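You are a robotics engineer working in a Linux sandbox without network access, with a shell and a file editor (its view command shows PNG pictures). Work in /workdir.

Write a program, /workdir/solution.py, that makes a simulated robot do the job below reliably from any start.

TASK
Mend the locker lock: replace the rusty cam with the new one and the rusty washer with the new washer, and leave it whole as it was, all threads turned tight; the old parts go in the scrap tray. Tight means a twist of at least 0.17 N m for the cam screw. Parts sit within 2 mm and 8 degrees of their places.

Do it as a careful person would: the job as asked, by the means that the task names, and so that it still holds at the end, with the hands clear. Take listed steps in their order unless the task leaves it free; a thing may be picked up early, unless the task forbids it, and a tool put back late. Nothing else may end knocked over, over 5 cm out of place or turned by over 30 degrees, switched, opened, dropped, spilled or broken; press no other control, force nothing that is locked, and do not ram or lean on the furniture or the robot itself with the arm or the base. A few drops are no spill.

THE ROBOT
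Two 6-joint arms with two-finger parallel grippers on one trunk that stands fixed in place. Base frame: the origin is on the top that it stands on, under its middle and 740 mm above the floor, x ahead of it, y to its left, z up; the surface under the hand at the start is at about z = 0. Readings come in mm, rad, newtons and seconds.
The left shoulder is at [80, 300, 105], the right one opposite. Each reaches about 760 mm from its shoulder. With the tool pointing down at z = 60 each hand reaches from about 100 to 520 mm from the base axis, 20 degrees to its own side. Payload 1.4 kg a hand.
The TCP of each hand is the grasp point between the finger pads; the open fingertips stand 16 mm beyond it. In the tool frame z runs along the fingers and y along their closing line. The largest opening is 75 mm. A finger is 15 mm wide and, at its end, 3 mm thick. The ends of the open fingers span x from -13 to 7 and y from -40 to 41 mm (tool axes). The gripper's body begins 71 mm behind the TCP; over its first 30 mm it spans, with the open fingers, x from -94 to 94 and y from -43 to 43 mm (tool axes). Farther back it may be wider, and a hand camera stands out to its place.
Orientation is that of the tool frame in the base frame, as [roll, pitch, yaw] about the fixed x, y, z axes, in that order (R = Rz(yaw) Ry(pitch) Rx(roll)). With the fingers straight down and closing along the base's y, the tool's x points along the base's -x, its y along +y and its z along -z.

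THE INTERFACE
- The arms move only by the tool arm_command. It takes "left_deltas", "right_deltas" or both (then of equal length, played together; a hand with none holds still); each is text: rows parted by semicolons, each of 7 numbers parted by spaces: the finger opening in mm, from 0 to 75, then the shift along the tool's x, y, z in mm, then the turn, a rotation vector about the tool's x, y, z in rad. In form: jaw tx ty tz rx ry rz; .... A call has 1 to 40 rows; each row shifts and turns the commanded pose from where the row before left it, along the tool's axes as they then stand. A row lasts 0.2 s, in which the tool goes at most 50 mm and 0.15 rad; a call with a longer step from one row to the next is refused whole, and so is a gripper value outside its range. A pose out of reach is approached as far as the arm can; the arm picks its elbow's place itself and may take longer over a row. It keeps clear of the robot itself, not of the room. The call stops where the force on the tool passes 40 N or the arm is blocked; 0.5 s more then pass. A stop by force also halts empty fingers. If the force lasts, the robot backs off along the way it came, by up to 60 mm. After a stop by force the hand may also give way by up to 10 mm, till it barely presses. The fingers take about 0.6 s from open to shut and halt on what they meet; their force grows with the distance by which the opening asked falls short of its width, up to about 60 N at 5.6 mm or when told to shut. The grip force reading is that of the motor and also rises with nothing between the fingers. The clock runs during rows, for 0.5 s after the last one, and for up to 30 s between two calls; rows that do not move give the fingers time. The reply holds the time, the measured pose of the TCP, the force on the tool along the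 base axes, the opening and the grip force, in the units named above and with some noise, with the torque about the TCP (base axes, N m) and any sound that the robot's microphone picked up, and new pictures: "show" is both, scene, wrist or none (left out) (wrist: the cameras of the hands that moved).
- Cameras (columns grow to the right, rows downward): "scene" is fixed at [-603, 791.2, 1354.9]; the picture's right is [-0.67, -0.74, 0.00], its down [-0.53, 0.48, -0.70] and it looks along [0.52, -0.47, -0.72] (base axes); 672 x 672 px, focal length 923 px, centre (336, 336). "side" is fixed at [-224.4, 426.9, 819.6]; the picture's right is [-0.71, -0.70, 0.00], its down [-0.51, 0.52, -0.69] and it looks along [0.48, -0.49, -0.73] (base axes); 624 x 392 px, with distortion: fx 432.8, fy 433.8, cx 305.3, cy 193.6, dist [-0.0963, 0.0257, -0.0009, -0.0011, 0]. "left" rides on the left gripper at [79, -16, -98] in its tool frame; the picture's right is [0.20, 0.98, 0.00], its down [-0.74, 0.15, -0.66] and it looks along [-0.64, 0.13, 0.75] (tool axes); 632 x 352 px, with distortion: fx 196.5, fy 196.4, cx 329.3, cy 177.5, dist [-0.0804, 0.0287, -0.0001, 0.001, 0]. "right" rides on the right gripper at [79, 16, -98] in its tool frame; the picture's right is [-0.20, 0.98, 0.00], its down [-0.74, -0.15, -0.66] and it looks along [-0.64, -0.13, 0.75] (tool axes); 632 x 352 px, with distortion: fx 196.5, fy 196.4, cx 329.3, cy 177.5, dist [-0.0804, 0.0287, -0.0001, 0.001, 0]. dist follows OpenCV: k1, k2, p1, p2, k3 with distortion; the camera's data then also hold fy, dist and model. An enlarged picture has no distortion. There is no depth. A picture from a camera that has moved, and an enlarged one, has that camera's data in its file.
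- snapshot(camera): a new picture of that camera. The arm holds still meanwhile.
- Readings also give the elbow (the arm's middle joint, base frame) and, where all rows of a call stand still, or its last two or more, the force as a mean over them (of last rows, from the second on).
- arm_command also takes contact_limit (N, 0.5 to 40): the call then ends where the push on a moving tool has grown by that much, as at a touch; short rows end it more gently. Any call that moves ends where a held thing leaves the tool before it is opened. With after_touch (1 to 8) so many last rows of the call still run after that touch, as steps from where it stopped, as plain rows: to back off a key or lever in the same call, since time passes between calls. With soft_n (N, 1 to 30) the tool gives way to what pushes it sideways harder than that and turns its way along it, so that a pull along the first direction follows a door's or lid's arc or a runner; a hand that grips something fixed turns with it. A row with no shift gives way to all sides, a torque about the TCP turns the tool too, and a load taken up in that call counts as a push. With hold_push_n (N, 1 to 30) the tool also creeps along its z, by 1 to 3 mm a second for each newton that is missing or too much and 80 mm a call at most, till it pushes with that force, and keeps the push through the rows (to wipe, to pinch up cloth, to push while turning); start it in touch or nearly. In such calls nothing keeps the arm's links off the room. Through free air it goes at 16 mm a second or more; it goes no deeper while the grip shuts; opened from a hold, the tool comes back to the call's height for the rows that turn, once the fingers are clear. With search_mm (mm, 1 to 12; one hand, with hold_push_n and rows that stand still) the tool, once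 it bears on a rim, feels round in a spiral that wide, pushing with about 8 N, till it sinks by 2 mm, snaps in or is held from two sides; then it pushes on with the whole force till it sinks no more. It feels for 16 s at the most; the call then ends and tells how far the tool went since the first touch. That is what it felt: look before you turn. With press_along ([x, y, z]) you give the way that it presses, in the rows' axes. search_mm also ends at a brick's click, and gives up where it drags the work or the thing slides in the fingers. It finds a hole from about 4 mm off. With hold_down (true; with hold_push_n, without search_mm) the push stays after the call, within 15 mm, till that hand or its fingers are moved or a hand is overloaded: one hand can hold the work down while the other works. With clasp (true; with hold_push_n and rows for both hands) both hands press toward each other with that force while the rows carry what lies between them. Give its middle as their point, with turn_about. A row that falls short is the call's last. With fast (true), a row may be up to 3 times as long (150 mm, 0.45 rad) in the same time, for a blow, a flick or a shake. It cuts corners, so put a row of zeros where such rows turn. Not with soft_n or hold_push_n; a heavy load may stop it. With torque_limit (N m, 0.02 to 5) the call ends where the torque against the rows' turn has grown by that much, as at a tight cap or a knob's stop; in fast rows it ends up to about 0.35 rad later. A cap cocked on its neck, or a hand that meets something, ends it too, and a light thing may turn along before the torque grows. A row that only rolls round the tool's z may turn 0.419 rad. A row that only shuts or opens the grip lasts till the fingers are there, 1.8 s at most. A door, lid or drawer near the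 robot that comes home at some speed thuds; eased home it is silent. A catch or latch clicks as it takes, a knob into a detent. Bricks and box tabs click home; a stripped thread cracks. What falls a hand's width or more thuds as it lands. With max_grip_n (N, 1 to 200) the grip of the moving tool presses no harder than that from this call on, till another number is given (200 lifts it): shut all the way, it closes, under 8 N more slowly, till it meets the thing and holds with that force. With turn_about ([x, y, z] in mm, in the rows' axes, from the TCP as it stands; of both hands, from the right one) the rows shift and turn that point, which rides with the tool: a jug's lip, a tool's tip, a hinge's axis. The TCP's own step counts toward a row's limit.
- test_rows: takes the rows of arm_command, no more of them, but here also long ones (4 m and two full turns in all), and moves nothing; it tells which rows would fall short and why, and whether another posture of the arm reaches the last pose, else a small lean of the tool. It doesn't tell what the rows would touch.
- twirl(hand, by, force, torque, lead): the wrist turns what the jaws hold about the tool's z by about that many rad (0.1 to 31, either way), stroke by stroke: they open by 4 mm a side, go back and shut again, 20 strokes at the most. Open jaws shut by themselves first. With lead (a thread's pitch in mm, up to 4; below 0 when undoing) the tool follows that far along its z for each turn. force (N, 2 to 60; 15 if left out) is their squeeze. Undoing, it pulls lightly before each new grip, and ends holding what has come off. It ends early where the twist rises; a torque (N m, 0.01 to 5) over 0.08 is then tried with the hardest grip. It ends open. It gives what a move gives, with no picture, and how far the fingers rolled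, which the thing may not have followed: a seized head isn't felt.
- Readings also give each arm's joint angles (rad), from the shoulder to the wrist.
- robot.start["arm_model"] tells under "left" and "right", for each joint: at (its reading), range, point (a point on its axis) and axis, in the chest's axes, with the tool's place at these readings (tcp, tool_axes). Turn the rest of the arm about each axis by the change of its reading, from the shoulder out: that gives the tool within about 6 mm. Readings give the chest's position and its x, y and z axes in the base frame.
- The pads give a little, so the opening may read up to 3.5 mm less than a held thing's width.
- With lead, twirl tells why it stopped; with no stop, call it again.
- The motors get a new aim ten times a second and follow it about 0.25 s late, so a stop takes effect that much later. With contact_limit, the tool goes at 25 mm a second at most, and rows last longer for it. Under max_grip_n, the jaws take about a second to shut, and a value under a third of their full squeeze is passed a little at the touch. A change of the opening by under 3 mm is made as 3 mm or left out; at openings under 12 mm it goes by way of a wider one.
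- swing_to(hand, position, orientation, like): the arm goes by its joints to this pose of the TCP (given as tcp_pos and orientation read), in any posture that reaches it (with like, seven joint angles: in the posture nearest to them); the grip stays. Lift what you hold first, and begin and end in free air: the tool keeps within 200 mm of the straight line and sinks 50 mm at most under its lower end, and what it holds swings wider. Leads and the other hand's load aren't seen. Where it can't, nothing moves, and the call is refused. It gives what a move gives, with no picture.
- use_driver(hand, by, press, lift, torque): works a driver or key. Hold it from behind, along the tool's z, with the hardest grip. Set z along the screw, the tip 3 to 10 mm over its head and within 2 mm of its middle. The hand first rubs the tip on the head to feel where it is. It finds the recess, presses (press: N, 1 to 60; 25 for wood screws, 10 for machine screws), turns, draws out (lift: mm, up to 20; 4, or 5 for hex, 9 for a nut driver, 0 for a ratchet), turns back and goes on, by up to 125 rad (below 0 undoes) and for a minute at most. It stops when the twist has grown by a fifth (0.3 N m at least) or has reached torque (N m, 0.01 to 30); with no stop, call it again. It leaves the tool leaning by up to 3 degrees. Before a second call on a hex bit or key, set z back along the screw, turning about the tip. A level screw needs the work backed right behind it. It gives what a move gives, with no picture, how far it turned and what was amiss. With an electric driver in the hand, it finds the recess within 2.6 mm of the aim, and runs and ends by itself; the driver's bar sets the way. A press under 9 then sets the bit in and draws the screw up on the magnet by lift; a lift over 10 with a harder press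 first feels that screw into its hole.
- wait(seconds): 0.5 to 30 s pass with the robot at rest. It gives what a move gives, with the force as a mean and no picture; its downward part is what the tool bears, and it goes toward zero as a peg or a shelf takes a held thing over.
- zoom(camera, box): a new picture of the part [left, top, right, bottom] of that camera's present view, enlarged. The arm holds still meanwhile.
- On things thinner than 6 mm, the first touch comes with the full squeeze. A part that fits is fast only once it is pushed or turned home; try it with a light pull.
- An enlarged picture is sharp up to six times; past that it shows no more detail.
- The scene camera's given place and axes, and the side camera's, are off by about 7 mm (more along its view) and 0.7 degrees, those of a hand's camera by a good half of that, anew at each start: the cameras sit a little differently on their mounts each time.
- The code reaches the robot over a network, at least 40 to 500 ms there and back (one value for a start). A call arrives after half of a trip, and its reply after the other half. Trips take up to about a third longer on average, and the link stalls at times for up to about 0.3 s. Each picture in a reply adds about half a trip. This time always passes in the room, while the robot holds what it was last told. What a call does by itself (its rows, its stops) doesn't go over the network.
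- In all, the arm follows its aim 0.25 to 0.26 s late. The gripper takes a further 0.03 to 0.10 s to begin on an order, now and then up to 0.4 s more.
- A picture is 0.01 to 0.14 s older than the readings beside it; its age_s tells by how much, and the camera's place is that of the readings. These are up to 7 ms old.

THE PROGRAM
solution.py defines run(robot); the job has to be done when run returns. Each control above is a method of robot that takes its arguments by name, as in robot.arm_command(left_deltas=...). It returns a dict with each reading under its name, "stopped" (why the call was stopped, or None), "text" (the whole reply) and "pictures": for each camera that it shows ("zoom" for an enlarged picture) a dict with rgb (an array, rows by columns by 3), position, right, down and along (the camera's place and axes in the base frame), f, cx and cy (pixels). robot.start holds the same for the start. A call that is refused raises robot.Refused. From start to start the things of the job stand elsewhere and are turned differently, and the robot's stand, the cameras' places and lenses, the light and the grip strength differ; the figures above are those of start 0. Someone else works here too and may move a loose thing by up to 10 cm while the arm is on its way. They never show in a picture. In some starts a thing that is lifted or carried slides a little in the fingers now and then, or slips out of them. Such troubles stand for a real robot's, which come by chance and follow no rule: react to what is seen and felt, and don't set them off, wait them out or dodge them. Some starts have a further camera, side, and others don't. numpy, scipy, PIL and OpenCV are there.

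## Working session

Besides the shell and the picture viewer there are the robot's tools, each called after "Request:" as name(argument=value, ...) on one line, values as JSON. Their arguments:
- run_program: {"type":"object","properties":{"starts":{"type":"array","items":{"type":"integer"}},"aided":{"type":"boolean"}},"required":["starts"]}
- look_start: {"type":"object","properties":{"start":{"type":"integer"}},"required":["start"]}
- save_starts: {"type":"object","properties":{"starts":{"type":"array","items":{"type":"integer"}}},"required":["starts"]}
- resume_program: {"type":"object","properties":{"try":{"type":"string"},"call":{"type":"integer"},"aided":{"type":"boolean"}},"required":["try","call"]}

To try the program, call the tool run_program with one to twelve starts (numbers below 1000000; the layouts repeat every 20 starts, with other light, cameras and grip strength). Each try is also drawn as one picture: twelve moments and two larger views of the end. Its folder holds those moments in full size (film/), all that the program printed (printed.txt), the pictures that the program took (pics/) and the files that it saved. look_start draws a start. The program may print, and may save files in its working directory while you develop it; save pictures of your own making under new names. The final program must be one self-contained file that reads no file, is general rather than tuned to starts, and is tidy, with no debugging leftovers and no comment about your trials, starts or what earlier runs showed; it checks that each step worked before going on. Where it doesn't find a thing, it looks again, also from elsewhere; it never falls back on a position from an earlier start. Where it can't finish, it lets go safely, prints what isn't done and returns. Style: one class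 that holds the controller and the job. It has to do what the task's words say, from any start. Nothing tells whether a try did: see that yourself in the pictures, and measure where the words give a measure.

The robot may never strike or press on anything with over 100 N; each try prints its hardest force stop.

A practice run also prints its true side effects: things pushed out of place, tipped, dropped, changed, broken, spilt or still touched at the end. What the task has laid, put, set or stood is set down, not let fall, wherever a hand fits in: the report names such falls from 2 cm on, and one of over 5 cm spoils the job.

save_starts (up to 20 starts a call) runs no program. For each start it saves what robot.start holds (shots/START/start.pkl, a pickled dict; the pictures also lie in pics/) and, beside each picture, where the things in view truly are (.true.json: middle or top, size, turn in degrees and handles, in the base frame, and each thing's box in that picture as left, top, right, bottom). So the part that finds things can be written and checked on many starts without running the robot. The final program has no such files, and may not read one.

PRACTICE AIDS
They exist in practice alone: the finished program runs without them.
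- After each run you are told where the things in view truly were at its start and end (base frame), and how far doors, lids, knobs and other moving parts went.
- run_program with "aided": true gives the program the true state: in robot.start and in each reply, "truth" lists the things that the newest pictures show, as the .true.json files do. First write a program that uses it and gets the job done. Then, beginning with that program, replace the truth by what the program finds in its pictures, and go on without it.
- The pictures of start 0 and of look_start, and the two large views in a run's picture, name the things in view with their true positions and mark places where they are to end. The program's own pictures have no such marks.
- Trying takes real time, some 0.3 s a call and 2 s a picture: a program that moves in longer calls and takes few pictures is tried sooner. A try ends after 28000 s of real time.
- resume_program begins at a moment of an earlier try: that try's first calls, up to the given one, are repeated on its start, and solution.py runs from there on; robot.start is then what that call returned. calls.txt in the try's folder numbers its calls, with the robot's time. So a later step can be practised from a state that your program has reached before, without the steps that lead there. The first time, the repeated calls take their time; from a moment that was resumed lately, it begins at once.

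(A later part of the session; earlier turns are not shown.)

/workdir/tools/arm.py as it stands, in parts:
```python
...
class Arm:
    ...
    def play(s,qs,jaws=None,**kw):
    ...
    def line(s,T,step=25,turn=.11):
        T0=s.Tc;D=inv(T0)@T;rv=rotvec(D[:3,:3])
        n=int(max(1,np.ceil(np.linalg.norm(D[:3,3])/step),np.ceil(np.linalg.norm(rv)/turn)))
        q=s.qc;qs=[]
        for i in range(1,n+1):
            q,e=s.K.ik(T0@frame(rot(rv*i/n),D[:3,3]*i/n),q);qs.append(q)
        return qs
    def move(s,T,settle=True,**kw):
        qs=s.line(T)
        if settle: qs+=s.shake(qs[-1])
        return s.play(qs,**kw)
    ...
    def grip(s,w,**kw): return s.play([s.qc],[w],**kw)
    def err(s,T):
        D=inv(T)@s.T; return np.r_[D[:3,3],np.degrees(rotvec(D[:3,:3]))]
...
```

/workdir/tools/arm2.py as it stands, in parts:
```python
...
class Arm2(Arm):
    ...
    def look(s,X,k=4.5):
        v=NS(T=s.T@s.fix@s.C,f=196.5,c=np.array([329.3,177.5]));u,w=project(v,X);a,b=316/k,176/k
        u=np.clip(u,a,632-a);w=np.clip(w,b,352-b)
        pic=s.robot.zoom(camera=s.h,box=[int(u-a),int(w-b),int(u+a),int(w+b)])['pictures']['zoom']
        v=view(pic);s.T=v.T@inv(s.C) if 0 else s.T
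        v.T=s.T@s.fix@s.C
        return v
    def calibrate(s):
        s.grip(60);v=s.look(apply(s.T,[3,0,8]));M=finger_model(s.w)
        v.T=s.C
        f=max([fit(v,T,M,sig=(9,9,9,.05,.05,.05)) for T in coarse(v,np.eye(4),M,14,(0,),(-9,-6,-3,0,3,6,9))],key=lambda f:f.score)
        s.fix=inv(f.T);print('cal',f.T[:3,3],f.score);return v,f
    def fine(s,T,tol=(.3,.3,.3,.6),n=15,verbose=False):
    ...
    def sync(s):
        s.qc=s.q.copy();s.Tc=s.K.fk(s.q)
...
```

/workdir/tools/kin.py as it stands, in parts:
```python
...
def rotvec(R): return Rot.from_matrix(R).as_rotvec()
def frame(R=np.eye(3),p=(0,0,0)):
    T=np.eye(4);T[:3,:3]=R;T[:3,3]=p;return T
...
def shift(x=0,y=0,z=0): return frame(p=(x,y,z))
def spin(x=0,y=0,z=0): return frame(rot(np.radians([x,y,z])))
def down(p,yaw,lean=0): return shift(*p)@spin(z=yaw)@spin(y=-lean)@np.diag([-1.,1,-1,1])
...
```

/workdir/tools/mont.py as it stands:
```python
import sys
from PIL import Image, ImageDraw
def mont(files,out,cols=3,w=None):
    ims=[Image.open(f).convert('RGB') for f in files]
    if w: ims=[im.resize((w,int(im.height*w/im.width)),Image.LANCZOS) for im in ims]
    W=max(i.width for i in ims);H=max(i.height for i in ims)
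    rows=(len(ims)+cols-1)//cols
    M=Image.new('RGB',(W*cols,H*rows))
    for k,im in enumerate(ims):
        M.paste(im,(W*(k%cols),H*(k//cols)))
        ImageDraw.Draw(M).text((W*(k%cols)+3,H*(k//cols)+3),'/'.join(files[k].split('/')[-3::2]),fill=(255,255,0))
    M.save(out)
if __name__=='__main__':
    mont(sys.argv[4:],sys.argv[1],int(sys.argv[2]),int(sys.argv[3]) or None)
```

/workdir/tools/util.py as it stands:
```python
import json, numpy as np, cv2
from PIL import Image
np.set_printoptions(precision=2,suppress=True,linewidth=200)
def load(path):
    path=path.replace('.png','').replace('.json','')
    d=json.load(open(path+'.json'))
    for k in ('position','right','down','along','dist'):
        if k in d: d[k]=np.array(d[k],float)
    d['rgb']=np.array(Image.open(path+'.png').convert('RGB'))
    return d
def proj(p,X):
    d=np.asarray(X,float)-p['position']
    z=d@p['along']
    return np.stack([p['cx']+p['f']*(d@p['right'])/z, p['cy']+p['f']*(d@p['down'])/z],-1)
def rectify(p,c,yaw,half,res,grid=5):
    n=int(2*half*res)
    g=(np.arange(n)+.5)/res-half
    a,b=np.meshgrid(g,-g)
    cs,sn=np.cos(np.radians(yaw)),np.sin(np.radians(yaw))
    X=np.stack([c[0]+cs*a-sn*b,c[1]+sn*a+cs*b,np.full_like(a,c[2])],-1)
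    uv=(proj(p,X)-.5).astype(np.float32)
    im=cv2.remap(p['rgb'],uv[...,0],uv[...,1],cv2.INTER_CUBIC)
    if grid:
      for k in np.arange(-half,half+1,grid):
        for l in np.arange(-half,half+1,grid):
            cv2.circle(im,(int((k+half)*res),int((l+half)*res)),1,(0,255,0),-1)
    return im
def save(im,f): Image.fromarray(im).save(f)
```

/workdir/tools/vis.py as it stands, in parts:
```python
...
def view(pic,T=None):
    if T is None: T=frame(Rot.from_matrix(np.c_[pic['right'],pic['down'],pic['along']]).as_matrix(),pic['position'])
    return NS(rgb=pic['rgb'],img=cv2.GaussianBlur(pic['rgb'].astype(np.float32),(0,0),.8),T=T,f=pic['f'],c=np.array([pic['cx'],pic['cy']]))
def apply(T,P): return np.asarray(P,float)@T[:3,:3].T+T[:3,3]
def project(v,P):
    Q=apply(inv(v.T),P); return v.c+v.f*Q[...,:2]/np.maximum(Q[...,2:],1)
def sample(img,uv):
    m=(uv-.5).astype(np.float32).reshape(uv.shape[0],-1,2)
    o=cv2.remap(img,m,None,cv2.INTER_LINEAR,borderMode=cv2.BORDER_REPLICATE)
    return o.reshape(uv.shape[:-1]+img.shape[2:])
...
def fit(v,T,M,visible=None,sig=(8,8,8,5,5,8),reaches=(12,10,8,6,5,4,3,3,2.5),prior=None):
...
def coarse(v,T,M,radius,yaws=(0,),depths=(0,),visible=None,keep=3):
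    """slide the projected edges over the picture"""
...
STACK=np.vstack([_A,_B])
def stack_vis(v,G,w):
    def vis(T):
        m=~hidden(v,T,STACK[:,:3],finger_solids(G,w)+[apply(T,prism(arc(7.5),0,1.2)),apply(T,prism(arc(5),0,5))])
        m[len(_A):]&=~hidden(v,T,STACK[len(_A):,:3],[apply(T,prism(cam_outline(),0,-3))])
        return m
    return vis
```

```bash
cd /workdir && python3 - <<'E'
import json,pickle
for i in range(20):
    L=json.load(open(f'shots/{i}/pics/000_scene.true.json'))
    if isinstance(L,dict): L=L.get('things',L)
    s=pickle.load(open(f'shots/{i}/start.pkl','rb'))
    d={t['name']:t for t in L}
    def f(n): 
        t=d.get(n); return '-' if t is None else f"{[round(x) for x in t['centre']]} {t.get('yaw'):.0f}"
    print(i,list(s['pictures']),'| scr',f('cam screw'),'| drv',f('cross screwdriver'),'| brd',f('spares board'),'| cam',f('new cam'),'| w',f('new washer'),'| tray',f('red scrap tray'))
E
```

```text
0 ['scene', 'right', 'left', 'side'] | scr [300, -90, 57] -90 | drv [338, 6, 15] -78 | brd [197, 21, 10] -114 | cam [188, 63, 18] -114 | w [183, 151, 2] -78 | tray [270, 260, 15] -98
1 ['scene', 'right', 'left', 'side'] | scr - | drv [390, 47, 15] -97 | brd [210, 92, 10] -108 | cam [197, 133, 18] -108 | w [225, -40, 2] 34 | tray [379, 275, 15] -86
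2 ['scene', 'right', 'left', 'side'] | scr [300, -190, 57] -90 | drv [385, -96, 15] -86 | brd [274, -116, 10] -104 | cam [258, -76, 18] -104 | w [187, 15, 2] 136 | tray [248, 168, 15] -59
3 ['scene', 'right', 'left', 'side'] | scr [300, -40, 57] -90 | drv [383, 75, 15] -89 | brd [288, 137, 10] -98 | cam [268, 174, 18] -98 | w [187, 101, 2] -68 | tray [301, 326, 15] -69
4 ['scene', 'right', 'left', 'side'] | scr [300, -190, 57] -90 | drv [429, -93, 15] -90 | brd [293, -60, 10] -88 | cam [267, -26, 18] -88 | w [191, -63, 2] -55 | tray [188, 152, 15] -64
5 ['scene', 'right', 'left', 'side'] | scr [300, -190, 57] -90 | drv [371, -60, 15] -81 | brd [213, -48, 10] -62 | cam [175, -29, 18] -62 | w [218, 0, 10] 21 | tray [235, 135, 15] -110
6 ['scene', 'right', 'left', 'side'] | scr [300, -190, 57] -90 | drv [320, -43, 15] -69 | brd [172, -89, 10] -60 | cam [133, -71, 18] -60 | w [198, -160, 8] -116 | tray [216, 159, 15] -103
7 ['scene', 'right', 'left', 'side'] | scr [300, -90, 57] -90 | drv [349, 16, 15] -98 | brd [160, 33, 10] -99 | cam [141, 71, 18] -99 | w [89, -18, 6] 128 | tray [304, 294, 15] -64
8 ['scene', 'right', 'left', 'side'] | scr [250, -140, 57] -90 | drv [339, 24, 15] -69 | brd [135, -10, 10] -108 | cam [122, 30, 18] -108 | w [238, -83, 2] -9 | tray [359, 221, 15] -103
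9 ['scene', 'right', 'left', 'side'] | scr [300, -90, 57] -90 | drv [369, 20, 15] -101 | brd [253, 107, 10] -88 | cam [227, 140, 18] -88 | w [193, -1, 2] -106 | tray [313, 278, 15] -55
10 ['scene', 'right', 'left', 'side'] | scr [300, -40, 57] -90 | drv [420, 56, 15] -90 | brd [280, 88, 10] -75 | cam [247, 115, 18] -75 | w [173, 76, 2] 71 | tray [313, 335, 15] -60
11 ['scene', 'right', 'left', 'side'] | scr [300, -90, 57] -90 | drv [318, 43, 15] -90 | brd [167, -6, 10] -72 | cam [132, 19, 18] -72 | w [183, 39, 10] 95 | tray [361, 274, 15] -126
12 ['scene', 'right', 'left', 'side'] | scr [300, -90, 57] -90 | drv [388, 86, 15] -99 | brd [266, 81, 10] -97 | cam [245, 118, 18] -97 | w [191, -40, 2] -123 | tray [268, 262, 15] -93
13 ['scene', 'right', 'left', 'side'] | scr [300, -190, 57] -90 | drv [323, -44, 15] -86 | brd [183, -156, 10] -127 | cam [184, -113, 18] -127 | w [170, -255, 2] 65 | tray [174, 87, 15] -71
14 ['scene', 'right', 'left', 'side'] | scr [300, -90, 57] -90 | drv [269, 38, 15] -86 | brd [156, 2, 10] -108 | cam [143, 42, 18] -108 | w [170, -74, 10] 100 | tray [389, 263, 15] -109
15 ['scene', 'right', 'left', 'side'] | scr [300, -190, 57] -90 | drv [406, -85, 15] -83 | brd [256, -9, 10] -89 | cam [230, 25, 18] -89 | w [230, -123, 2] -147 | tray [174, 147, 15] -93
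16 ['scene', 'right', 'left', 'side'] | scr [300, -190, 57] -90 | drv [397, 5, 15] -59 | brd [182, -42, 10] -108 | cam [169, -2, 18] -108 | w [129, 21, 2] 78 | tray [235, 169, 15] -108
17 ['scene', 'right', 'left', 'side'] | scr [300, -40, 57] -90 | drv [370, 115, 15] -89 | brd [232, 127, 10] -124 | cam [230, 170, 18] -124 | w [289, 125, 10] -119 | tray [410, 313, 15] -110
18 ['scene', 'right', 'left', 'side'] | scr [300, -140, 57] -90 | drv [415, -31, 15] -86 | brd [199, 12, 10] -121 | cam [195, 55, 18] -121 | w [174, -43, 10] 72 | tray [355, 243, 15] -67
19 ['scene', 'right', 'left', 'side'] | scr [300, -90, 57] -90 | drv [343, 36, 15] -94 | brd [223, 54, 10] -58 | cam [183, 70, 18] -58 | w [194, -96, 2] -67 | tray [273, 267, 15] -101
```

```bash
cd /workdir && cat > solution.py <<'E'
import sys,pickle; sys.path.insert(0,'/workdir/tools')
from arm2 import *
def run(robot):
    A=Arm2(robot,'right');A.jaw=0;T0=A.T.copy()
    def yaw():
        A.look(apply(A.T,[0,0,16]),6)
        t=robot.wait(seconds=.5);return [(t['yaw']) for t in t['truth'] if t['name'] in('cam screw','rusty cam')]
    def ang(): return A.err(T0)[5]
    def turn(a,step,**kw):
        a0=np.degrees(rotvec((inv(T0)@A.Tc)[:3,:3]))[2];n=int(np.ceil(abs(a-a0)/step));q=A.qc;qs=[]
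        for x in np.linspace(a0,a,n+1)[1:]:
            q=A.K.ik(T0@spin(z=x),q)[0];qs.append(q)
        r=A.play(qs[:40],**kw)
        if r['stopped']: A.sync()
        return r
    for lim in (.02,.04,.06,.08,.10,.12,.15,.18):
        turn(ang()-45,5);y0=yaw()
        A.jaw=16;A.play([A.qc]);A.move(T0@spin(z=-20));A.fine(T0@spin(z=-20));A.jaw=0;A.play([A.qc]*2)
        r=turn(40,1.5,torque_limit=lim)
        print(lim,y0,'->',yaw(),'hand',round(ang(),1),A.M,A.F,A.w,(r['stopped'] or '')[:0])
E
cat runs/010_start5/calls.txt | tail -25 | cut -c1-150
```

```text
29 38.1 s arm_command
30 39.4 s arm_command
31 39.5 s zoom
32 40.6 s arm_command
33 40.8 s zoom
34 41.9 s arm_command
35 42.0 s zoom
36 42.9 s arm_command
37 43.0 s zoom
38 44.2 s wait
39 45.0 s arm_command
40 45.2 s zoom
41 46.4 s wait
42 47.2 s arm_command
43 47.3 s zoom
44 48.5 s wait
45 49.3 s arm_command
46 49.4 s zoom
47 50.6 s wait
48 51.4 s arm_command
49 51.5 s zoom
50 52.7 s wait
51 53.5 s arm_command
52 53.6 s zoom
53 54.8 s wait
```

Request:
resume_program(try="010_start5", call=34, aided=true)

```text
start 5: the program ran to its end; ended at 284 s after 115 calls; force stops 0; side effects: rp screw is still touched; picture: runs/015_start5/film.png
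truly, at the start (base frame, mm): new washer middle [218.0, 0.0, 10.0], turned 21.0 degrees; new cam middle [175.0, -29.0, 18.0], turned -62.0 degrees; cam screw middle [300.0, -190.0, 57.0], turned -90.0 degrees; rusty cam middle [300.0, -179.0, 58.0], turned -90.0 degrees; rusty washer middle [300.0, -190.0, 55.0], turned -90.0 degrees; scrap tray top [235.0, 135.0, 4.0], turned -110.0 degrees; leaflet middle [578.0, -308.0, 133.0], turned -103.0 degrees; red scrap tray middle [235.0, 135.0, 15.0], turned -110.0 degrees; cross screwdriver middle [371.0, -60.0, 15.0], turned -81.0 degrees; spares board middle [213.0, -48.0, 10.0], turned -62.0 degrees
truly, at the end (base frame, mm): new washer middle [218.0, 0.0, 10.0], turned 21.0 degrees; new cam middle [175.0, -29.0, 18.0], turned -62.0 degrees; cam screw middle [300.0, -190.0, 57.0], turned -92.0 degrees; rusty cam middle [301.0, -180.0, 58.0], turned -96.0 degrees; rusty washer middle [300.0, -190.0, 55.0], turned -93.0 degrees; scrap tray top [235.0, 135.0, 4.0], turned -110.0 degrees; cross screwdriver middle [371.0, -60.0, 15.0], turned -81.0 degrees; spares board middle [213.0, -48.0, 10.0], turned -62.0 degrees; red scrap tray middle [235.0, 135.0, 15.0], turned -110.0 degrees; leaflet middle [578.0, -308.0, 133.0], turned -103.0 degrees
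STOP stopped in row 14 (right hand): the torque grew by the amount asked; the commanded pose is now the measured one
0.02 [-47.0, -90.0] -> [-64.0, -90.0] hand -2.7 [-0.02 -0.03 -0.02] [ 0.6  0.3 -0.4] 9.4 
STOP stopped in row 39 (right hand): the torque grew by the amount asked; the commanded pose is now the measured one
0.04 [-20.0, -90.0] -> [-77.0, -92.0] hand 35.2 [ 0.11  0.01 -0.01] [ 0.5 -0.8  1.1] 9.0 
STOP stopped in row 35 (right hand): the torque grew by the amount asked; the commanded pose is now the measured one
0.06 [-33.0, -91.0] -> [-79.0, -92.0] hand 27.5 [ 0.04  0.04 -0.03] [ 0.  -0.8 -0.8] 9.4 
STOP stopped in row 36 (right hand): the torque grew by the amount asked; the commanded pose is now the measured one
0.08 [-35.0, -92.0] -> [-81.0, -93.0] hand 28.7 [0.15 0.04 0.  ] [-0.7 -1.1  0.3] 9.4 
STOP stopped in row 40 (right hand): the torque grew by the amount asked; the commanded pose is now the measured one
0.1 [-38.0, -93.0] -> [-84.0, -95.0] hand 32.6 [ 0.04 -0.08 -0.05] [-1.1  0.1 -0.3] 9.4 
STOP stopped in row 40 (right hand): the torque grew by the amount asked; the commanded pose is now the measured one
0.12 [-40.0, -94.0] -> [-86.0, -96.0] hand 34.9 [-0.12 -0.02  0.01] [-0.8  0.4  0.2] 9.4 
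STOP stopped in row 37 (right hand): the torque grew by the amount asked; the commanded pose is now the measured one
0.15 [-43.0, -95.0] -> [-90.0, -96.0] hand 29.4 [ 0.01 -0.04 -0.02] [ 0.3 -1.6 -0.2] 9.2 
STOP stopped in row 39 (right hand): the torque grew by the amount asked; the commanded pose is now the measured one
0.18 [-51.0, -95.0] -> [-92.0, -96.0] hand 31.8 [-0.08  0.04 -0.06] [ 0.3 -0.3  0.3] 9.2
```

```bash
cd /workdir
python3 - <<'E'
import pickle,numpy as np
np.set_printoptions(precision=2,suppress=True,linewidth=200)
for i in range(20):
    s=pickle.load(open(f'/workdir/shots/{i}/start.pkl','rb'))
    p=s['pictures'];print(i,np.round(p['scene']['position']),round(p['scene']['f']),np.round(p['side']['position']),p['left']['f'],p['right']['f'],p['left']['rgb'].shape,s['left_tcp_pos'],s['right_tcp_pos'])
print(s['arm_model']['right']); print(s['pictures']['left'].keys())
E
python3 tools/mont.py pics/a.png 2 0 shots/7/pics/000_side.png shots/16/pics/000_side.png shots/7/pics/000_right.png shots/16/pics/000_left.png; ls runs/015_start5/pics | head
```

```text
0 [-603.  791. 1355.] 923 [-224.  427.  820.] 196.5 196.5 (352, 632, 3) [397.2, 291.8, 115.4] [400.3, -293.0, 122.5]
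1 [-687. 1071.  952.] 923 [-417.  759. 1445.] 196.5 196.5 (352, 632, 3) [399.2, 291.8, 115.6] [399.0, -293.4, 122.5]
2 [-326.  297.  846.] 912 [   5. -224. 1098.] 196.5 196.5 (352, 632, 3) [399.6, 291.2, 113.5] [398.2, -293.3, 126.1]
3 [-434. 1121. 1262.] 923 [ 492. -467.  940.] 196.5 196.5 (352, 632, 3) [399.6, 291.8, 116.5] [400.8, -294.5, 123.0]
4 [-21. 423. 924.] 822 [  64. -209. 1088.] 196.5 196.5 (352, 632, 3) [399.9, 291.7, 114.7] [400.1, -292.7, 122.4]
5 [ -9. 567. 775.] 747 [  74. -147. 1069.] 196.5 196.5 (352, 632, 3) [399.0, 291.7, 108.1] [399.7, -292.3, 125.1]
6 [-522.  768.  818.] 923 [-246. 1283. 1052.] 196.5 196.5 (352, 632, 3) [398.4, 292.2, 114.6] [398.8, -292.5, 122.3]
7 [-267.  595.  801.] 723 [-612. 1052. 1286.] 196.5 196.5 (352, 632, 3) [400.7, 292.9, 114.6] [400.9, -292.7, 122.2]
8 [-141.  885.  963.] 923 [-378. -503.  746.] 196.5 196.5 (352, 632, 3) [399.5, 293.3, 115.7] [399.4, -292.7, 122.7]
9 [-576.  654.  852.] 923 [-235. -554.  662.] 196.5 196.5 (352, 632, 3) [398.4, 292.7, 116.1] [399.4, -293.4, 122.3]
10 [-239.  496.  843.] 838 [-608.  858. 1386.] 196.5 196.5 (352, 632, 3) [400.0, 292.1, 115.8] [401.0, -292.6, 122.8]
11 [-203.  880.  967.] 923 [-270. -489.  746.] 196.5 196.5 (352, 632, 3) [398.2, 292.8, 115.5] [399.6, -292.3, 122.5]
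12 [-58. 408. 876.] 728 [-314.  769. 1482.] 196.5 196.5 (352, 632, 3) [398.6, 291.9, 116.7] [400.5, -292.5, 123.3]
13 [-53. 495. 840.] 678 [621. 376. 840.] 196.5 196.5 (352, 632, 3) [399.6, 292.2, 116.9] [398.9, -292.9, 122.6]
14 [-48. 548. 838.] 743 [-326. 1173. 1198.] 196.5 196.5 (352, 632, 3) [400.1, 292.1, 115.6] [398.3, -293.5, 122.4]
15 [-290.  401.  767.] 878 [-277. 1018. 1340.] 196.5 196.5 (352, 632, 3) [398.6, 292.8, 115.5] [401.1, -291.6, 122.5]
16 [-313.  574.  666.] 725 [-632. 1020. 1202.] 196.5 196.5 (352, 632, 3) [400.0, 292.6, 115.7] [398.6, -292.2, 122.7]
17 [-317.  656. 1100.] 923 [ 620. -387.  840.] 196.5 196.5 (352, 632, 3) [399.2, 292.2, 116.2] [399.4, -292.6, 122.3]
18 [-423.  653. 1014.] 923 [-188. -399.  910.] 196.5 196.5 (352, 632, 3) [400.4, 292.1, 114.1] [400.3, -292.8, 122.0]
19 [-180.  913. 1450.] 923 [-36. 592. 754.] 196.5 196.5 (352, 632, 3) [400.7, 292.7, 114.8] [399.7, -293.0, 122.5]
{'at': [0.00977, 0.44646, 0.0, 1.2884, 1.41389, 1.55387, 0.02059], 'range': [[-2.58309, 3.01942], [-1.53589, 2.05949], [0.0, 0.0], [0.03491, 3.05433], [-1.53589, 1.53589], [0.03491, 3.10669], [-2.05949, 2.05949]], 'point': [[60.0, -300.0, -40.9], [80.0, -299.8, 0.0], [80.0, -299.8, 0.0], [194.0, -298.7, 238.2], [445.5, -296.2, 257.3], [484.5, -295.8, 183.0], [444.7, -295.6, 148.0]], 'axis': [[0.0, 0.0, 1.0], [-0.0098, 1.0, 0.0], [0.0, 0.0, 0.0], [-0.0098, 1.0, 0.0], [-0.0098, 1.0, 0.0], [-0.9999, -0.0098, 0.0073], [-0.0074, 0.0168, -0.9998]], 'slides': [False, False, False, False, False, False, False], 'tcp': [399.7, -292.9, 17.4], 'tool_axes': [[-0.9999, 0.0108, 0.0076], [0.0109, 0.9998, 0.0167], [-0.0074, 0.0168, -0.9998]]}
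dict_keys(['position', 'right', 'down', 'along', 'f', 'cx', 'cy', 'fy', 'dist', 'model', 'age_s', 'rgb'])
045_zoom.json
045_zoom.png
061_zoom.json
061_zoom.png
064_zoom.json
064_zoom.png
082_zoom.json
082_zoom.png
085_zoom.json
085_zoom.png
```

View /workdir/pics/a.png

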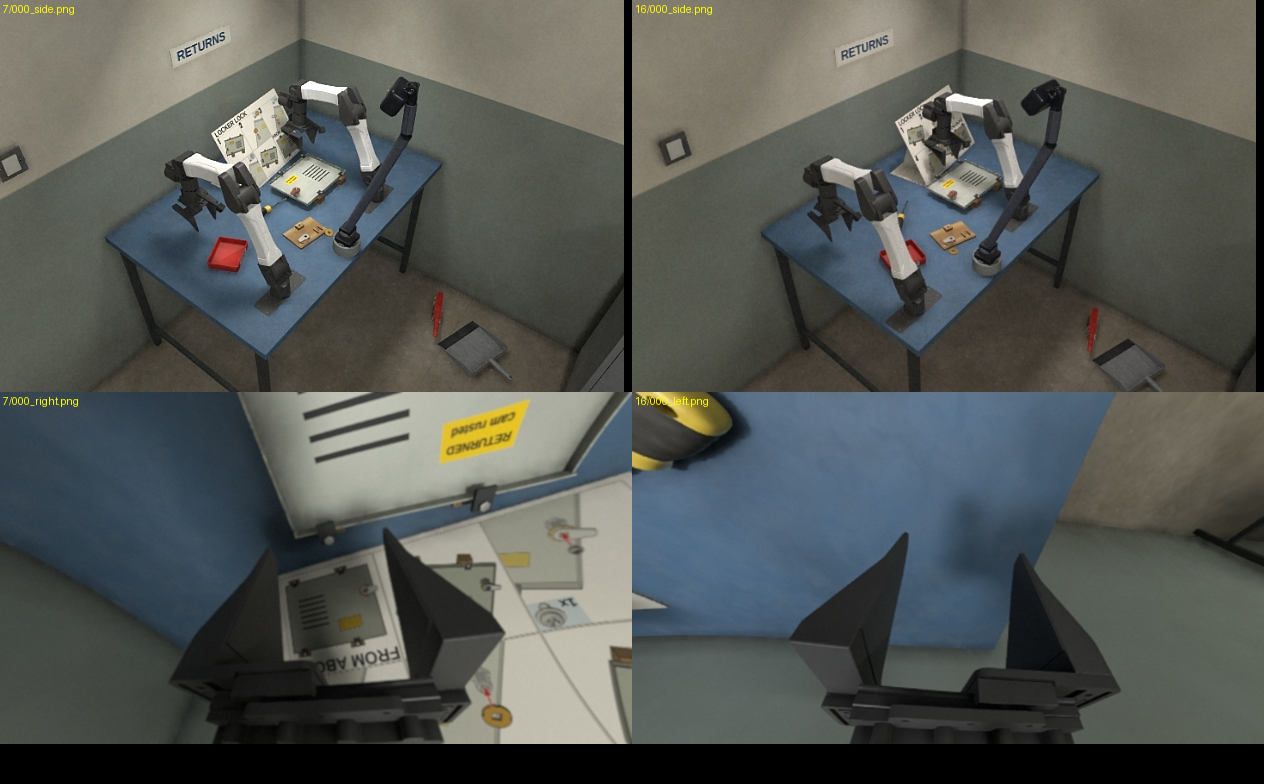

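```bash
cd /workdir && cat > solution.py <<'E'
import sys,pickle; sys.path.insert(0,'/workdir/tools')
from arm2 import *
def heading(T): return np.degrees(np.arctan2(-T[1,0],-T[0,0]))
def run(robot):
    A=Arm2(robot,'right');A.jaw=16
    print('T0',A.T[:3,3],heading(A.T))
    A.move(shift(z=12)@A.T);A.calibrate();A.grip(24)
    def truth():
        t=robot.wait(seconds=.5);return [(t['centre'][2],t['yaw']) for t in t['truth'] if t['name'] in('cam screw','rusty cam')]
    def see(L):
        v=A.look(apply(L,[8,0,0]));vis=stack_vis(v,A.T,A.w)
        f=max([fit(v,T,STACK,vis) for T in coarse(v,L,STACK,14,(-6,0,6),(-8,0,8),vis)],key=lambda f:f.score)
        return f.T,f.score
    L,s=see(frame(spin(z=90)[:3,:3],apply(A.T,[0,0,30])));print(L[:3,3],s,rotvec(L[:3,:3])*57.3)
    def G(L,yaw,h): return L@down((0,0,16+h),yaw-90)
    ends={}
    for yaw in (110,68,25,-18,-60):
        A.move(G(L,yaw,10));L,s=see(L);ends[yaw]=L;print(yaw,L[:3,3],round(s,2),np.degrees(L[:2,2]),heading(L),A.q)
    ys=sorted(ends)
    def LL(yaw):
        p=[np.interp(yaw,ys,[ends[y][i,3] for y in ys]) for i in range(3)]
        r=[np.interp(yaw,ys,[rotvec(ends[y][:3,:3])[i] for y in ys]) for i in range(3)]
        return frame(rot(r),p)
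    def sweep(a,b,h0,h1,step=8):
        n=int(abs(b-a)/step)+1;q=A.qc;qs=[]
        for y,h in zip(np.linspace(a,b,n+1)[1:],np.linspace(h0,h1,n+1)[1:]):
            q=A.K.ik(G(LL(y),y,h),q)[0];qs.append(q)
        return qs
    up=0
    for k in range(30):
        A.move(G(LL(-60),-60,up+8));L,s=see(LL(-60));n=A.fine(G(L,-60,up+1.8),tol=(.7,.7,.5,1.5))
        A.grip(0);w0=A.w
        A.play(sweep(-60,110,up+1.8,up+2.2));up+=.8*170/360
        w1=A.w;F=A.F;z0=A.T[2,3]
        q=A.qc;A.play(A.line(shift(z=8)@A.Tc)*3);z1=A.T[2,3];F1=A.F
        A.look(apply(A.T,[0,0,16]),6)
        print(k,A.r['time_s'],n,w0,w1,A.w,F,'pull',round(z1-z0,1),F1,truth())
        if z1-z0>3.5: break
        A.play([q]);A.grip(24);A.play(A.line(shift(z=8)@A.Tc)+sweep(110,-60,up+9,up+8))
    A.move(shift(z=20)@A.Tc);A.look(apply(A.T,[0,0,26]),5);print(truth())
E
```

```text
(no output)
```

Request:
resume_program(try="010_start5", call=32, aided=true)

```text
start 5: the program crashed; ended at 356 s after 178 calls; force stops 0; side effects: none; picture: runs/016_start5/film.png
truly, at the start (base frame, mm): new washer middle [218.0, 0.0, 10.0], turned 21.0 degrees; new cam middle [175.0, -29.0, 18.0], turned -62.0 degrees; cam screw middle [300.0, -190.0, 57.0], turned -90.0 degrees; rusty cam middle [300.0, -179.0, 58.0], turned -90.0 degrees; rusty washer middle [300.0, -190.0, 55.0], turned -90.0 degrees; scrap tray top [235.0, 135.0, 4.0], turned -110.0 degrees; leaflet middle [578.0, -308.0, 133.0], turned -103.0 degrees; red scrap tray middle [235.0, 135.0, 15.0], turned -110.0 degrees; cross screwdriver middle [371.0, -60.0, 15.0], turned -81.0 degrees; spares board middle [213.0, -48.0, 10.0], turned -62.0 degrees
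truly, at the end (base frame, mm): new washer middle [218.0, 0.0, 10.0], turned 21.0 degrees; new cam middle [175.0, -29.0, 18.0], turned -62.0 degrees; cam screw middle [300.0, -190.0, 62.0], turned -7.0 degrees; rusty cam middle [300.0, -179.0, 59.0], turned -90.0 degrees; rusty washer middle [300.0, -190.0, 56.0], turned -90.0 degrees; scrap tray top [235.0, 135.0, 4.0], turned -110.0 degrees; cross screwdriver middle [371.0, -60.0, 15.0], turned -81.0 degrees; spares board middle [213.0, -48.0, 10.0], turned -62.0 degrees; red scrap tray middle [235.0, 135.0, 15.0], turned -110.0 degrees; leaflet middle [578.0, -308.0, 133.0], turned -103.0 degrees
86 [-3.74 -3.6 ] -87.32975674340913 [ 0.63 -0.06  2.04  1.07  1.58 -1.33]
68 [ 301.32 -175.45   61.24] 0.89 [-4.29 -3.38] -87.26863524999234 [ 0.57  0.05  1.91  1.1   1.56 -0.66]
25 [ 301.39 -179.03   60.96] 0.81 [-4.71 -2.67] -87.41006335834444 [ 0.47  0.08  1.88  1.09  1.55 -0.01]
-18 [ 300.75 -181.51   61.81] 0.89 [-4.89 -2.  ] -87.44530642383111 [0.36 0.03 1.94 1.08 1.56 0.63]
-60 [ 300.51 -181.28   64.07] 0.92 [-4.79 -1.38] -87.49351335985264 [ 0.29 -0.07  2.04  1.08  1.56  1.3 ]
0 101.0 8 9.4 9.0 9.0 [-0.7  2.6  2.1] pull 0.3 [ 0.09  1.57 -1.45] [(58.0, 81.0), (59.0, -90.0)]
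1 124.1 2 9.2 9.2 9.2 [-0.3  2.5  2.8] pull 0.2 [-0.17  0.82 -2.29] [(58.0, -109.0), (59.0, -90.0)]
2 150.8 5 9.2 9.2 9.2 [-1.2  1.6  2.4] pull 0.3 [-0.27  1.08 -1.89] [(59.0, 58.0), (59.0, -90.0)]
3 177.4 5 9.0 9.0 9.0 [0.6 2.3 3.7] pull 0.4 [-0.02  1.45 -0.02] [(59.0, -136.0), (59.0, -90.0)]
4 202.9 4 9.4 9.4 9.4 [-0.6  2.3  4.3] pull 0.4 [-0.21  1.17 -0.12] [(60.0, 33.0), (59.0, -90.0)]
5 227.1 3 9.4 9.4 9.4 [0.2 2.9 5.6] pull 0.4 [-0.93  1.93  0.28] [(60.0, -157.0), (59.0, -90.0)]
6 266.2 14 9.4 9.4 9.4 [0.2 3.2 4.2] pull 0.3 [-0.23  1.34  1.04] [(61.0, 7.0), (59.0, -90.0)]
7 300.4 11 13.1 9.0 9.0 [-0.6  3.   5.9] pull 0.4 [-1.3   1.68  1.39] [(61.0, -179.0), (59.0, -90.0)]
8 339.7 14 9.2 9.0 9.0 [-0.8  2.3  6.3] pull 0.4 [-0.68  2.11  2.26] [(62.0, -8.0), (59.0, -90.0)]
Traceback (most recent call last):
  File "solution.py", line 31, in run
    A.move(G(LL(-60),-60,up+8));L,s=see(LL(-60));n=A.fine(G(L,-60,up+1.8),tol=(.7,.7,.5,1.5))
                                                   ~~~~~~^^^^^^^^^^^^^^^^^^^^^^^^^^^^^^^^^^^^
  File "/workdir/tools/arm2.py", line 38, in fine
    s.play([q+a,q+a,q+dq])
    ~~~~~~^^^^^^^^^^^^^^^^
  File "/workdir/tools/arm.py", line 19, in play
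    r=s.read(s.robot.arm_command(**{s.h+'_deltas':';'.join(' '.join(f'{v:.6f}' for v in r) for r in rows[k:k+40])},**kw))
             ~~~~~~~~~~~~~~~~~~~^^^^^^^^^^^^^^^^^^^^^^^^^^^^^^^^^^^^^^^^^^^^^^^^^^^^^^^^^^^^^^^^^^^^^^^^^^^^^^^^^^^^^^^^
Refused: row 1 steps farther than a row can; nothing moved
```

```bash
cd /workdir && tail -22 runs/016_start5/calls.txt | cut -c1-100; sed -i 's/up+=.8\*170/up+=1.0*170/; s/^    up=0$/    up=4.2/; s/tol=(.7,.7,.5,1.5))/tol=(.9,.9,.6,2),n=6)/' solution.py; sed -i 's/A.move(shift(z=12)@A.T);A.calibrate()/A.jaw=24;A.move(shift(z=12)@A.T);A.calibrate()/' solution.py
```

```text
188 321.0 s arm_command
189 322.2 s arm_command
190 323.4 s arm_command
191 324.7 s arm_command
192 326.1 s arm_command
193 327.4 s arm_command
194 328.6 s arm_command
195 329.9 s arm_command
196 331.1 s arm_command
197 332.4 s arm_command
198 333.4 s arm_command
199 338.5 s arm_command
200 339.7 s arm_command
201 339.8 s zoom
202 341.0 s wait
203 341.8 s arm_command
204 342.9 s arm_command
205 348.2 s arm_command
206 352.4 s arm_command
207 352.6 s zoom
208 354.2 s arm_command
209 355.5 s arm_command
```

```bash
cd /workdir && sed -i 's/A.jaw=24;A.move(shift(z=12)@A.T);A.calibrate()/A.jaw=24;A.read(robot.swing_to(hand="right",position=list(A.T[:3,3]+[0,0,3]),orientation=A.r["right_orientation"]));A.Tc=shift(z=3)@pose(robot.start,"right");A.qc=A.K.ik(A.Tc,A.q)[0];A.calibrate()/; s/A.move(G(L,yaw,10))/A.move(G(L,yaw,13))/; s/for yaw in (110,68,25,-18,-60)/for yaw in (-60,25,110)/; s/^    up=4.2/    up=4.2;A.play(sweep(110,-60,13,13))/' solution.py; cat solution.py | head -12
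```

```text
import sys,pickle; sys.path.insert(0,'/workdir/tools')
from arm2 import *
def heading(T): return np.degrees(np.arctan2(-T[1,0],-T[0,0]))
def run(robot):
    A=Arm2(robot,'right');A.jaw=16
    print('T0',A.T[:3,3],heading(A.T))
    A.jaw=24;A.read(robot.swing_to(hand="right",position=list(A.T[:3,3]+[0,0,3]),orientation=A.r["right_orientation"]));A.Tc=shift(z=3)@pose(robot.start,"right");A.qc=A.K.ik(A.Tc,A.q)[0];A.calibrate();A.grip(24)
    def truth():
        t=robot.wait(seconds=.5);return [(t['centre'][2],t['yaw']) for t in t['truth'] if t['name'] in('cam screw','rusty cam')]
    def see(L):
        v=A.look(apply(L,[8,0,0]));vis=stack_vis(v,A.T,A.w)
        f=max([fit(v,T,STACK,vis) for T in coarse(v,L,STACK,14,(-6,0,6),(-8,0,8),vis)],key=lambda f:f.score)
```

Request:
resume_program(try="016_start5", call=206, aided=true)

```text
start 5: the program crashed; ended at 756 s after 222 calls; force stops 1, the hardest at 40 N; side effects: none; picture: runs/017_start5/film.png
truly, at the start (base frame, mm): new washer middle [218.0, 0.0, 10.0], turned 21.0 degrees; new cam middle [175.0, -29.0, 18.0], turned -62.0 degrees; cam screw middle [300.0, -190.0, 57.0], turned -90.0 degrees; rusty cam middle [300.0, -179.0, 58.0], turned -90.0 degrees; rusty washer middle [300.0, -190.0, 55.0], turned -90.0 degrees; scrap tray top [235.0, 135.0, 4.0], turned -110.0 degrees; leaflet middle [578.0, -308.0, 133.0], turned -103.0 degrees; red scrap tray middle [235.0, 135.0, 15.0], turned -110.0 degrees; cross screwdriver middle [371.0, -60.0, 15.0], turned -81.0 degrees; spares board middle [213.0, -48.0, 10.0], turned -62.0 degrees
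truly, at the end (base frame, mm): new washer middle [218.0, 0.0, 10.0], turned 21.0 degrees; new cam middle [175.0, -29.0, 18.0], turned -62.0 degrees; cam screw middle [300.0, -190.0, 63.0], turned -98.0 degrees; rusty cam middle [300.0, -180.0, 59.0], turned -91.0 degrees; rusty washer middle [300.0, -190.0, 56.0], turned -90.0 degrees; scrap tray top [235.0, 135.0, 4.0], turned -110.0 degrees; cross screwdriver middle [371.0, -60.0, 15.0], turned -81.0 degrees; spares board middle [213.0, -48.0, 10.0], turned -62.0 degrees; red scrap tray middle [235.0, 135.0, 15.0], turned -110.0 degrees; leaflet middle [578.0, -308.0, 133.0], turned -103.0 degrees
 ] [(62.0, 167.0), (59.0, -90.0)]
1 421.0 2 9.2 9.2 9.2 [-0.2  1.4  1.6] pull 0.4 [ 0.15  1.28 -2.65] [(63.0, -22.0), (59.0, -90.0)]
2 442.9 1 9.2 9.0 9.2 [0.4 2.6 2. ] pull 0.3 [ 0.96  0.44 -3.06] [(63.0, 141.0), (59.0, -90.0)]
3 465.9 2 9.0 9.0 9.0 [2.1 2.1 0.7] pull 0.3 [ 0.08  1.13 -1.11] [(64.0, -49.0), (59.0, -90.0)]
4 488.9 2 9.2 9.2 9.2 [1.5 0.7 1.6] pull 0.4 [ 1.02  0.22 -0.66] [(68.0, 122.0), (59.0, -90.0)]
5 515.5 5 13.6 13.6 13.6 [2.7 1.6 0.2] pull 2.4 [ 1.26  0.75 -0.67] [(73.0, -70.0), (58.0, -90.0)]
6 543.4 5 0.0 0.0 0.0 [2.8 1.1 1.7] pull 0.4 [ 0.57  0.35 -0.51] [(64.0, -85.0), (59.0, -90.0)]
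7 571.3 5 0.0 0.0 0.0 [1.9 1.  0.6] pull 1.3 [ 1.3   0.13 -0.8 ] [(64.0, -77.0), (59.0, -91.0)]
8 594.2 2 0.0 0.0 0.0 [3.2 1.3 0.7] pull 0.2 [ 0.72 -0.07 -1.26] [(63.0, -88.0), (59.0, -91.0)]
9 622.4 5 0.0 0.0 0.0 [2.3 1.7 0.7] pull 0.3 [ 0.95 -0.01 -1.01] [(63.0, -94.0), (59.0, -91.0)]
10 650.4 5 0.0 0.0 0.0 [2.9 1.3 1. ] pull 1.2 [ 0.77  0.46 -1.13] [(63.0, -92.0), (59.0, -91.0)]
11 678.4 5 0.0 0.0 0.0 [2.6 0.9 0. ] pull 2.3 [ 1.04  0.33 -0.45] [(63.0, -92.0), (59.0, -91.0)]
12 706.6 5 0.0 0.0 0.0 [0.8 0.7 0.9] pull 0.3 [ 0.81  0.4  -0.9 ] [(63.0, -90.0), (59.0, -91.0)]
STOP stopped in row 3 (right hand): the force on the tool passed its limit at 40 N (the readings are from after the stop); the commanded pose is now the measured one
STOP stopped in row 17 (right hand): the held thing left the tool; the commanded pose is now the measured one
13 733.2 5 9.2 0.0 0.0 [1.1 0.7 1.4] pull 1.1 [-0.7  -0.8  -1.48] [(63.0, -99.0), (59.0, -91.0)]
Traceback (most recent call last):
  File "solution.py", line 33, in run
    A.play(sweep(-60,110,up+1.8,up+2.2));up+=1.0*170/360
    ~~~~~~^^^^^^^^^^^^^^^^^^^^^^^^^^^^^^
  File "/workdir/tools/arm.py", line 19, in play
    r=s.read(s.robot.arm_command(**{s.h+'_deltas':';'.join(' '.join(f'{v:.6f}' for v in r) for r in rows[k:k+40])},**kw))
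             ~~~~~~~~~~~~~~~~~~~^^^^^^^^^^^^^^^^^^^^^^^^^^^^^^^^^^^^^^^^^^^^^^^^^^^^^^^^^^^^^^^^^^^^^^^^^^^^^^^^^^^^^^^^
Refused: row 1 steps farther than a row can; nothing moved
```

```bash
cd /workdir && ls runs/017_start5/pics | grep png | tr '\n' ' '; head -12 runs/017_start5/printed.txt | cut -c1-150; cd runs/017_start5/pics; F=($(ls *.png)); python3 /workdir/tools/mont.py /workdir/pics/a.png 2 750 ${F[12]} ${F[14]} ${F[16]} ${F[17]} ${F[18]} ${F[19]}
```

```text
249_zoom.png 251_zoom.png 253_zoom.png 255_zoom.png 258_zoom.png 261_zoom.png 270_zoom.png 276_zoom.png 283_zoom.png 289_zoom.png 295_zoom.png 301_zoom.png 307_zoom.png 314_zoom.png 320_zoom.png 327_zoom.png 336_zoom.png 343_zoom.png 353_zoom.png 360_zoom.png 370_zoom.png 377_zoom.png 383_zoom.png 389_zoom.png 400_zoom.png 406_zoom.png 417_zoom.png 423_zoom.png 434_zoom.png 440_zoom.png 450_zoom.png 457_zoom.png 467_zoom.png 473_zoom.png T0 [ 300.1 -185.6   85.9] -57.73080651908234
cal [-5.97  3.    3.25] 0.8239361680441311
[ 299.34 -181.31   63.99] 0.8787192398394964 [-2.82 -4.65 92.6 ]
-60 [ 300.39 -180.53   64.14] 0.86 [-4.75 -1.46] -87.34965514800464 [ 0.3  -0.06  2.02  1.11  1.58  1.3 ]
25 [ 301.2  -178.49   61.34] 0.77 [-4.45 -2.56] -87.37674117980437 [ 0.47  0.08  1.87  1.12  1.59 -0.01]
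110 [ 300.47 -173.7    64.35] 0.85 [-3.75 -3.48] -87.32553912445691 [ 0.63 -0.06  2.03  1.09  1.58 -1.33]
0 397.9 4 9.2 9.0 9.0 [0.7 2.  2.1] pull 0.4 [ 0.66  0.83 -2.7 ] [(62.0, 167.0), (59.0, -90.0)]
1 421.0 2 9.2 9.2 9.2 [-0.2  1.4  1.6] pull 0.4 [ 0.15  1.28 -2.65] [(63.0, -22.0), (59.0, -90.0)]
2 442.9 1 9.2 9.0 9.2 [0.4 2.6 2. ] pull 0.3 [ 0.96  0.44 -3.06] [(63.0, 141.0), (59.0, -90.0)]
3 465.9 2 9.0 9.0 9.0 [2.1 2.1 0.7] pull 0.3 [ 0.08  1.13 -1.11] [(64.0, -49.0), (59.0, -90.0)]
4 488.9 2 9.2 9.2 9.2 [1.5 0.7 1.6] pull 0.4 [ 1.02  0.22 -0.66] [(68.0, 122.0), (59.0, -90.0)]
5 515.5 5 13.6 13.6 13.6 [2.7 1.6 0.2] pull 2.4 [ 1.26  0.75 -0.67] [(73.0, -70.0), (58.0, -90.0)]
```

View /workdir/pics/a.png

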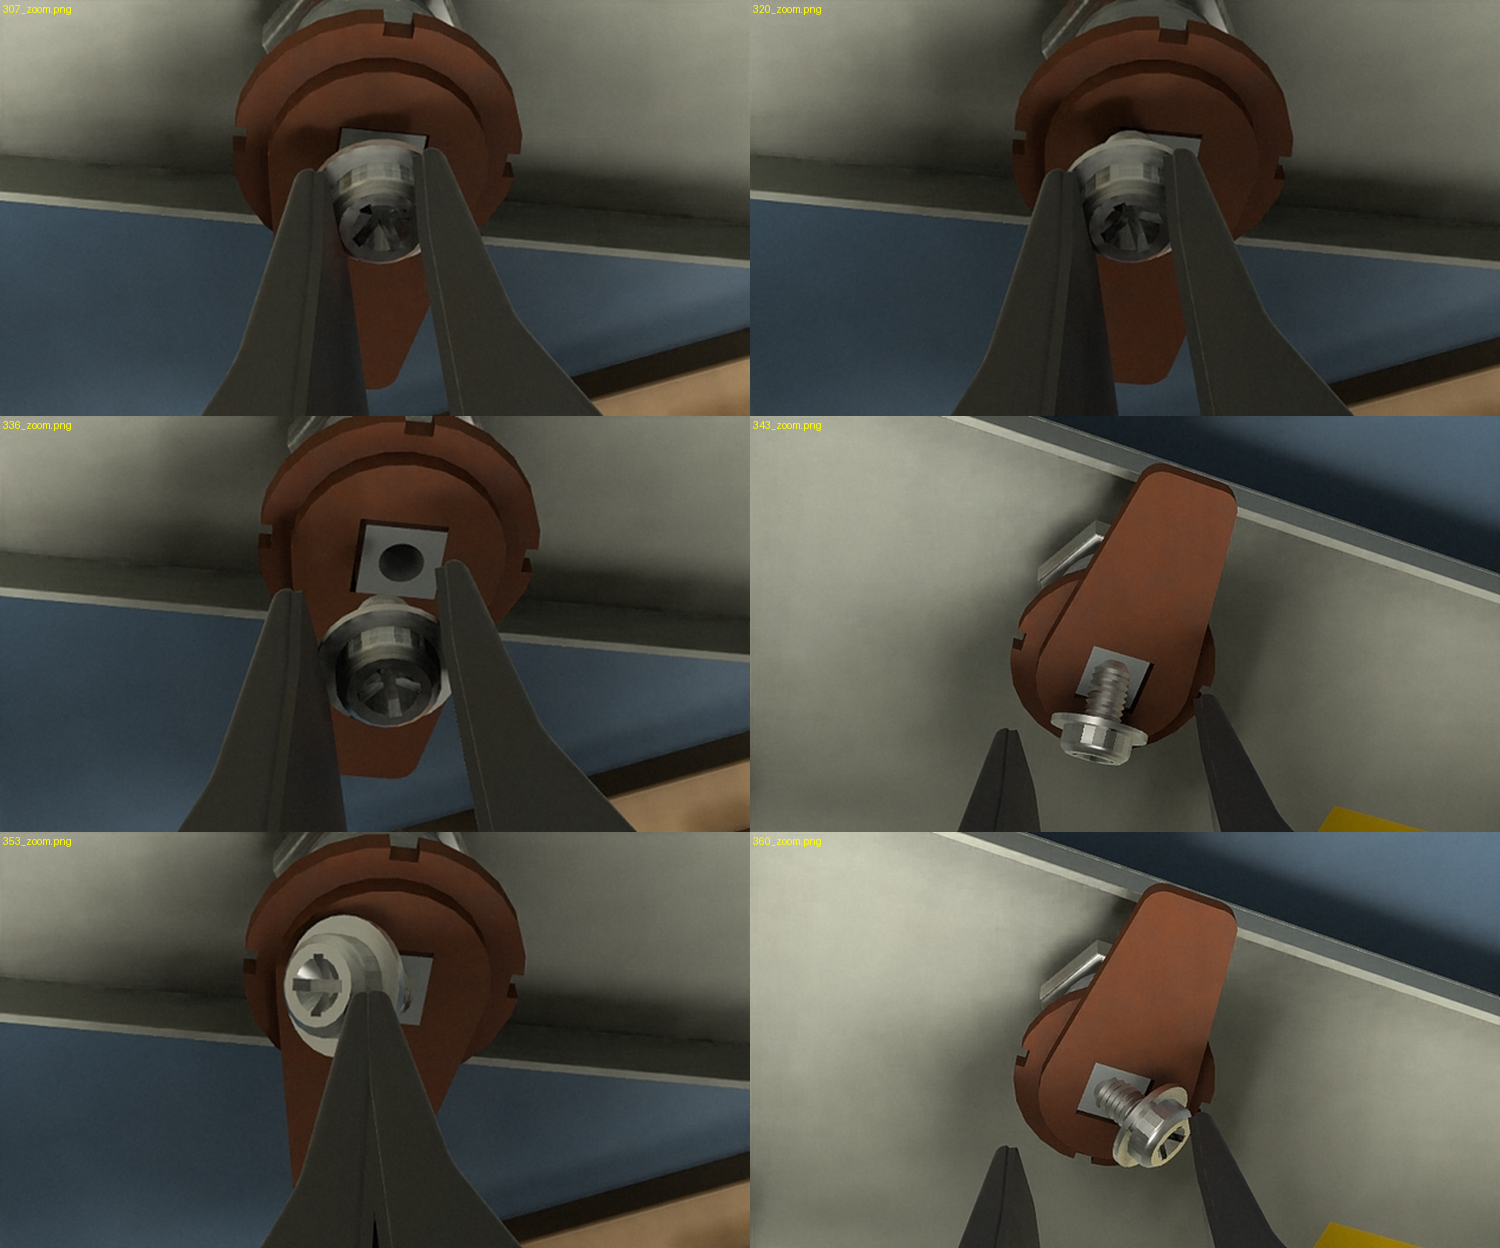

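```bash
cd /workdir && cat > /tmp/t.py <<'E'
import sys; sys.path.insert(0,'/workdir/tools')
from vis import *
out=[]
for n in (336,343):
    p=load(f'runs/017_start5/pics/{n}_zoom');v=view(p)
    L=shift(305,-180,62)@spin(z=92)
    M=STACK
    f=max([fit(v,T,M) for T in coarse(v,L,M,18,(-6,0,6),(-8,0,8))],key=lambda f:f.score);print(f.score,f.T[:3,3])
    for z in (0,-1):
        g=(np.arange(480)+.5)/30-8;a,b=np.meshgrid(g,-g)
        im=sample(v.rgb,project(v,apply(f.T,np.stack([a,b,a*0+z],-1))))
        for k in range(-7,8):
            for l in range(-7,8): cv2.circle(im,(int((k+8)*30),int((l+8)*30)),1,(0,255,0) if k and l else (255,255,0),-1)
        out.append(im)
save(np.vstack([np.hstack(out[:2]),np.hstack(out[2:])]),'pics/a.png')
E
python3 /tmp/t.py
```

```text
0.4918419572024617 [ 295.77 -168.77   60.35]
0.6004058952529668 [ 308.19 -184.98   60.97]
```

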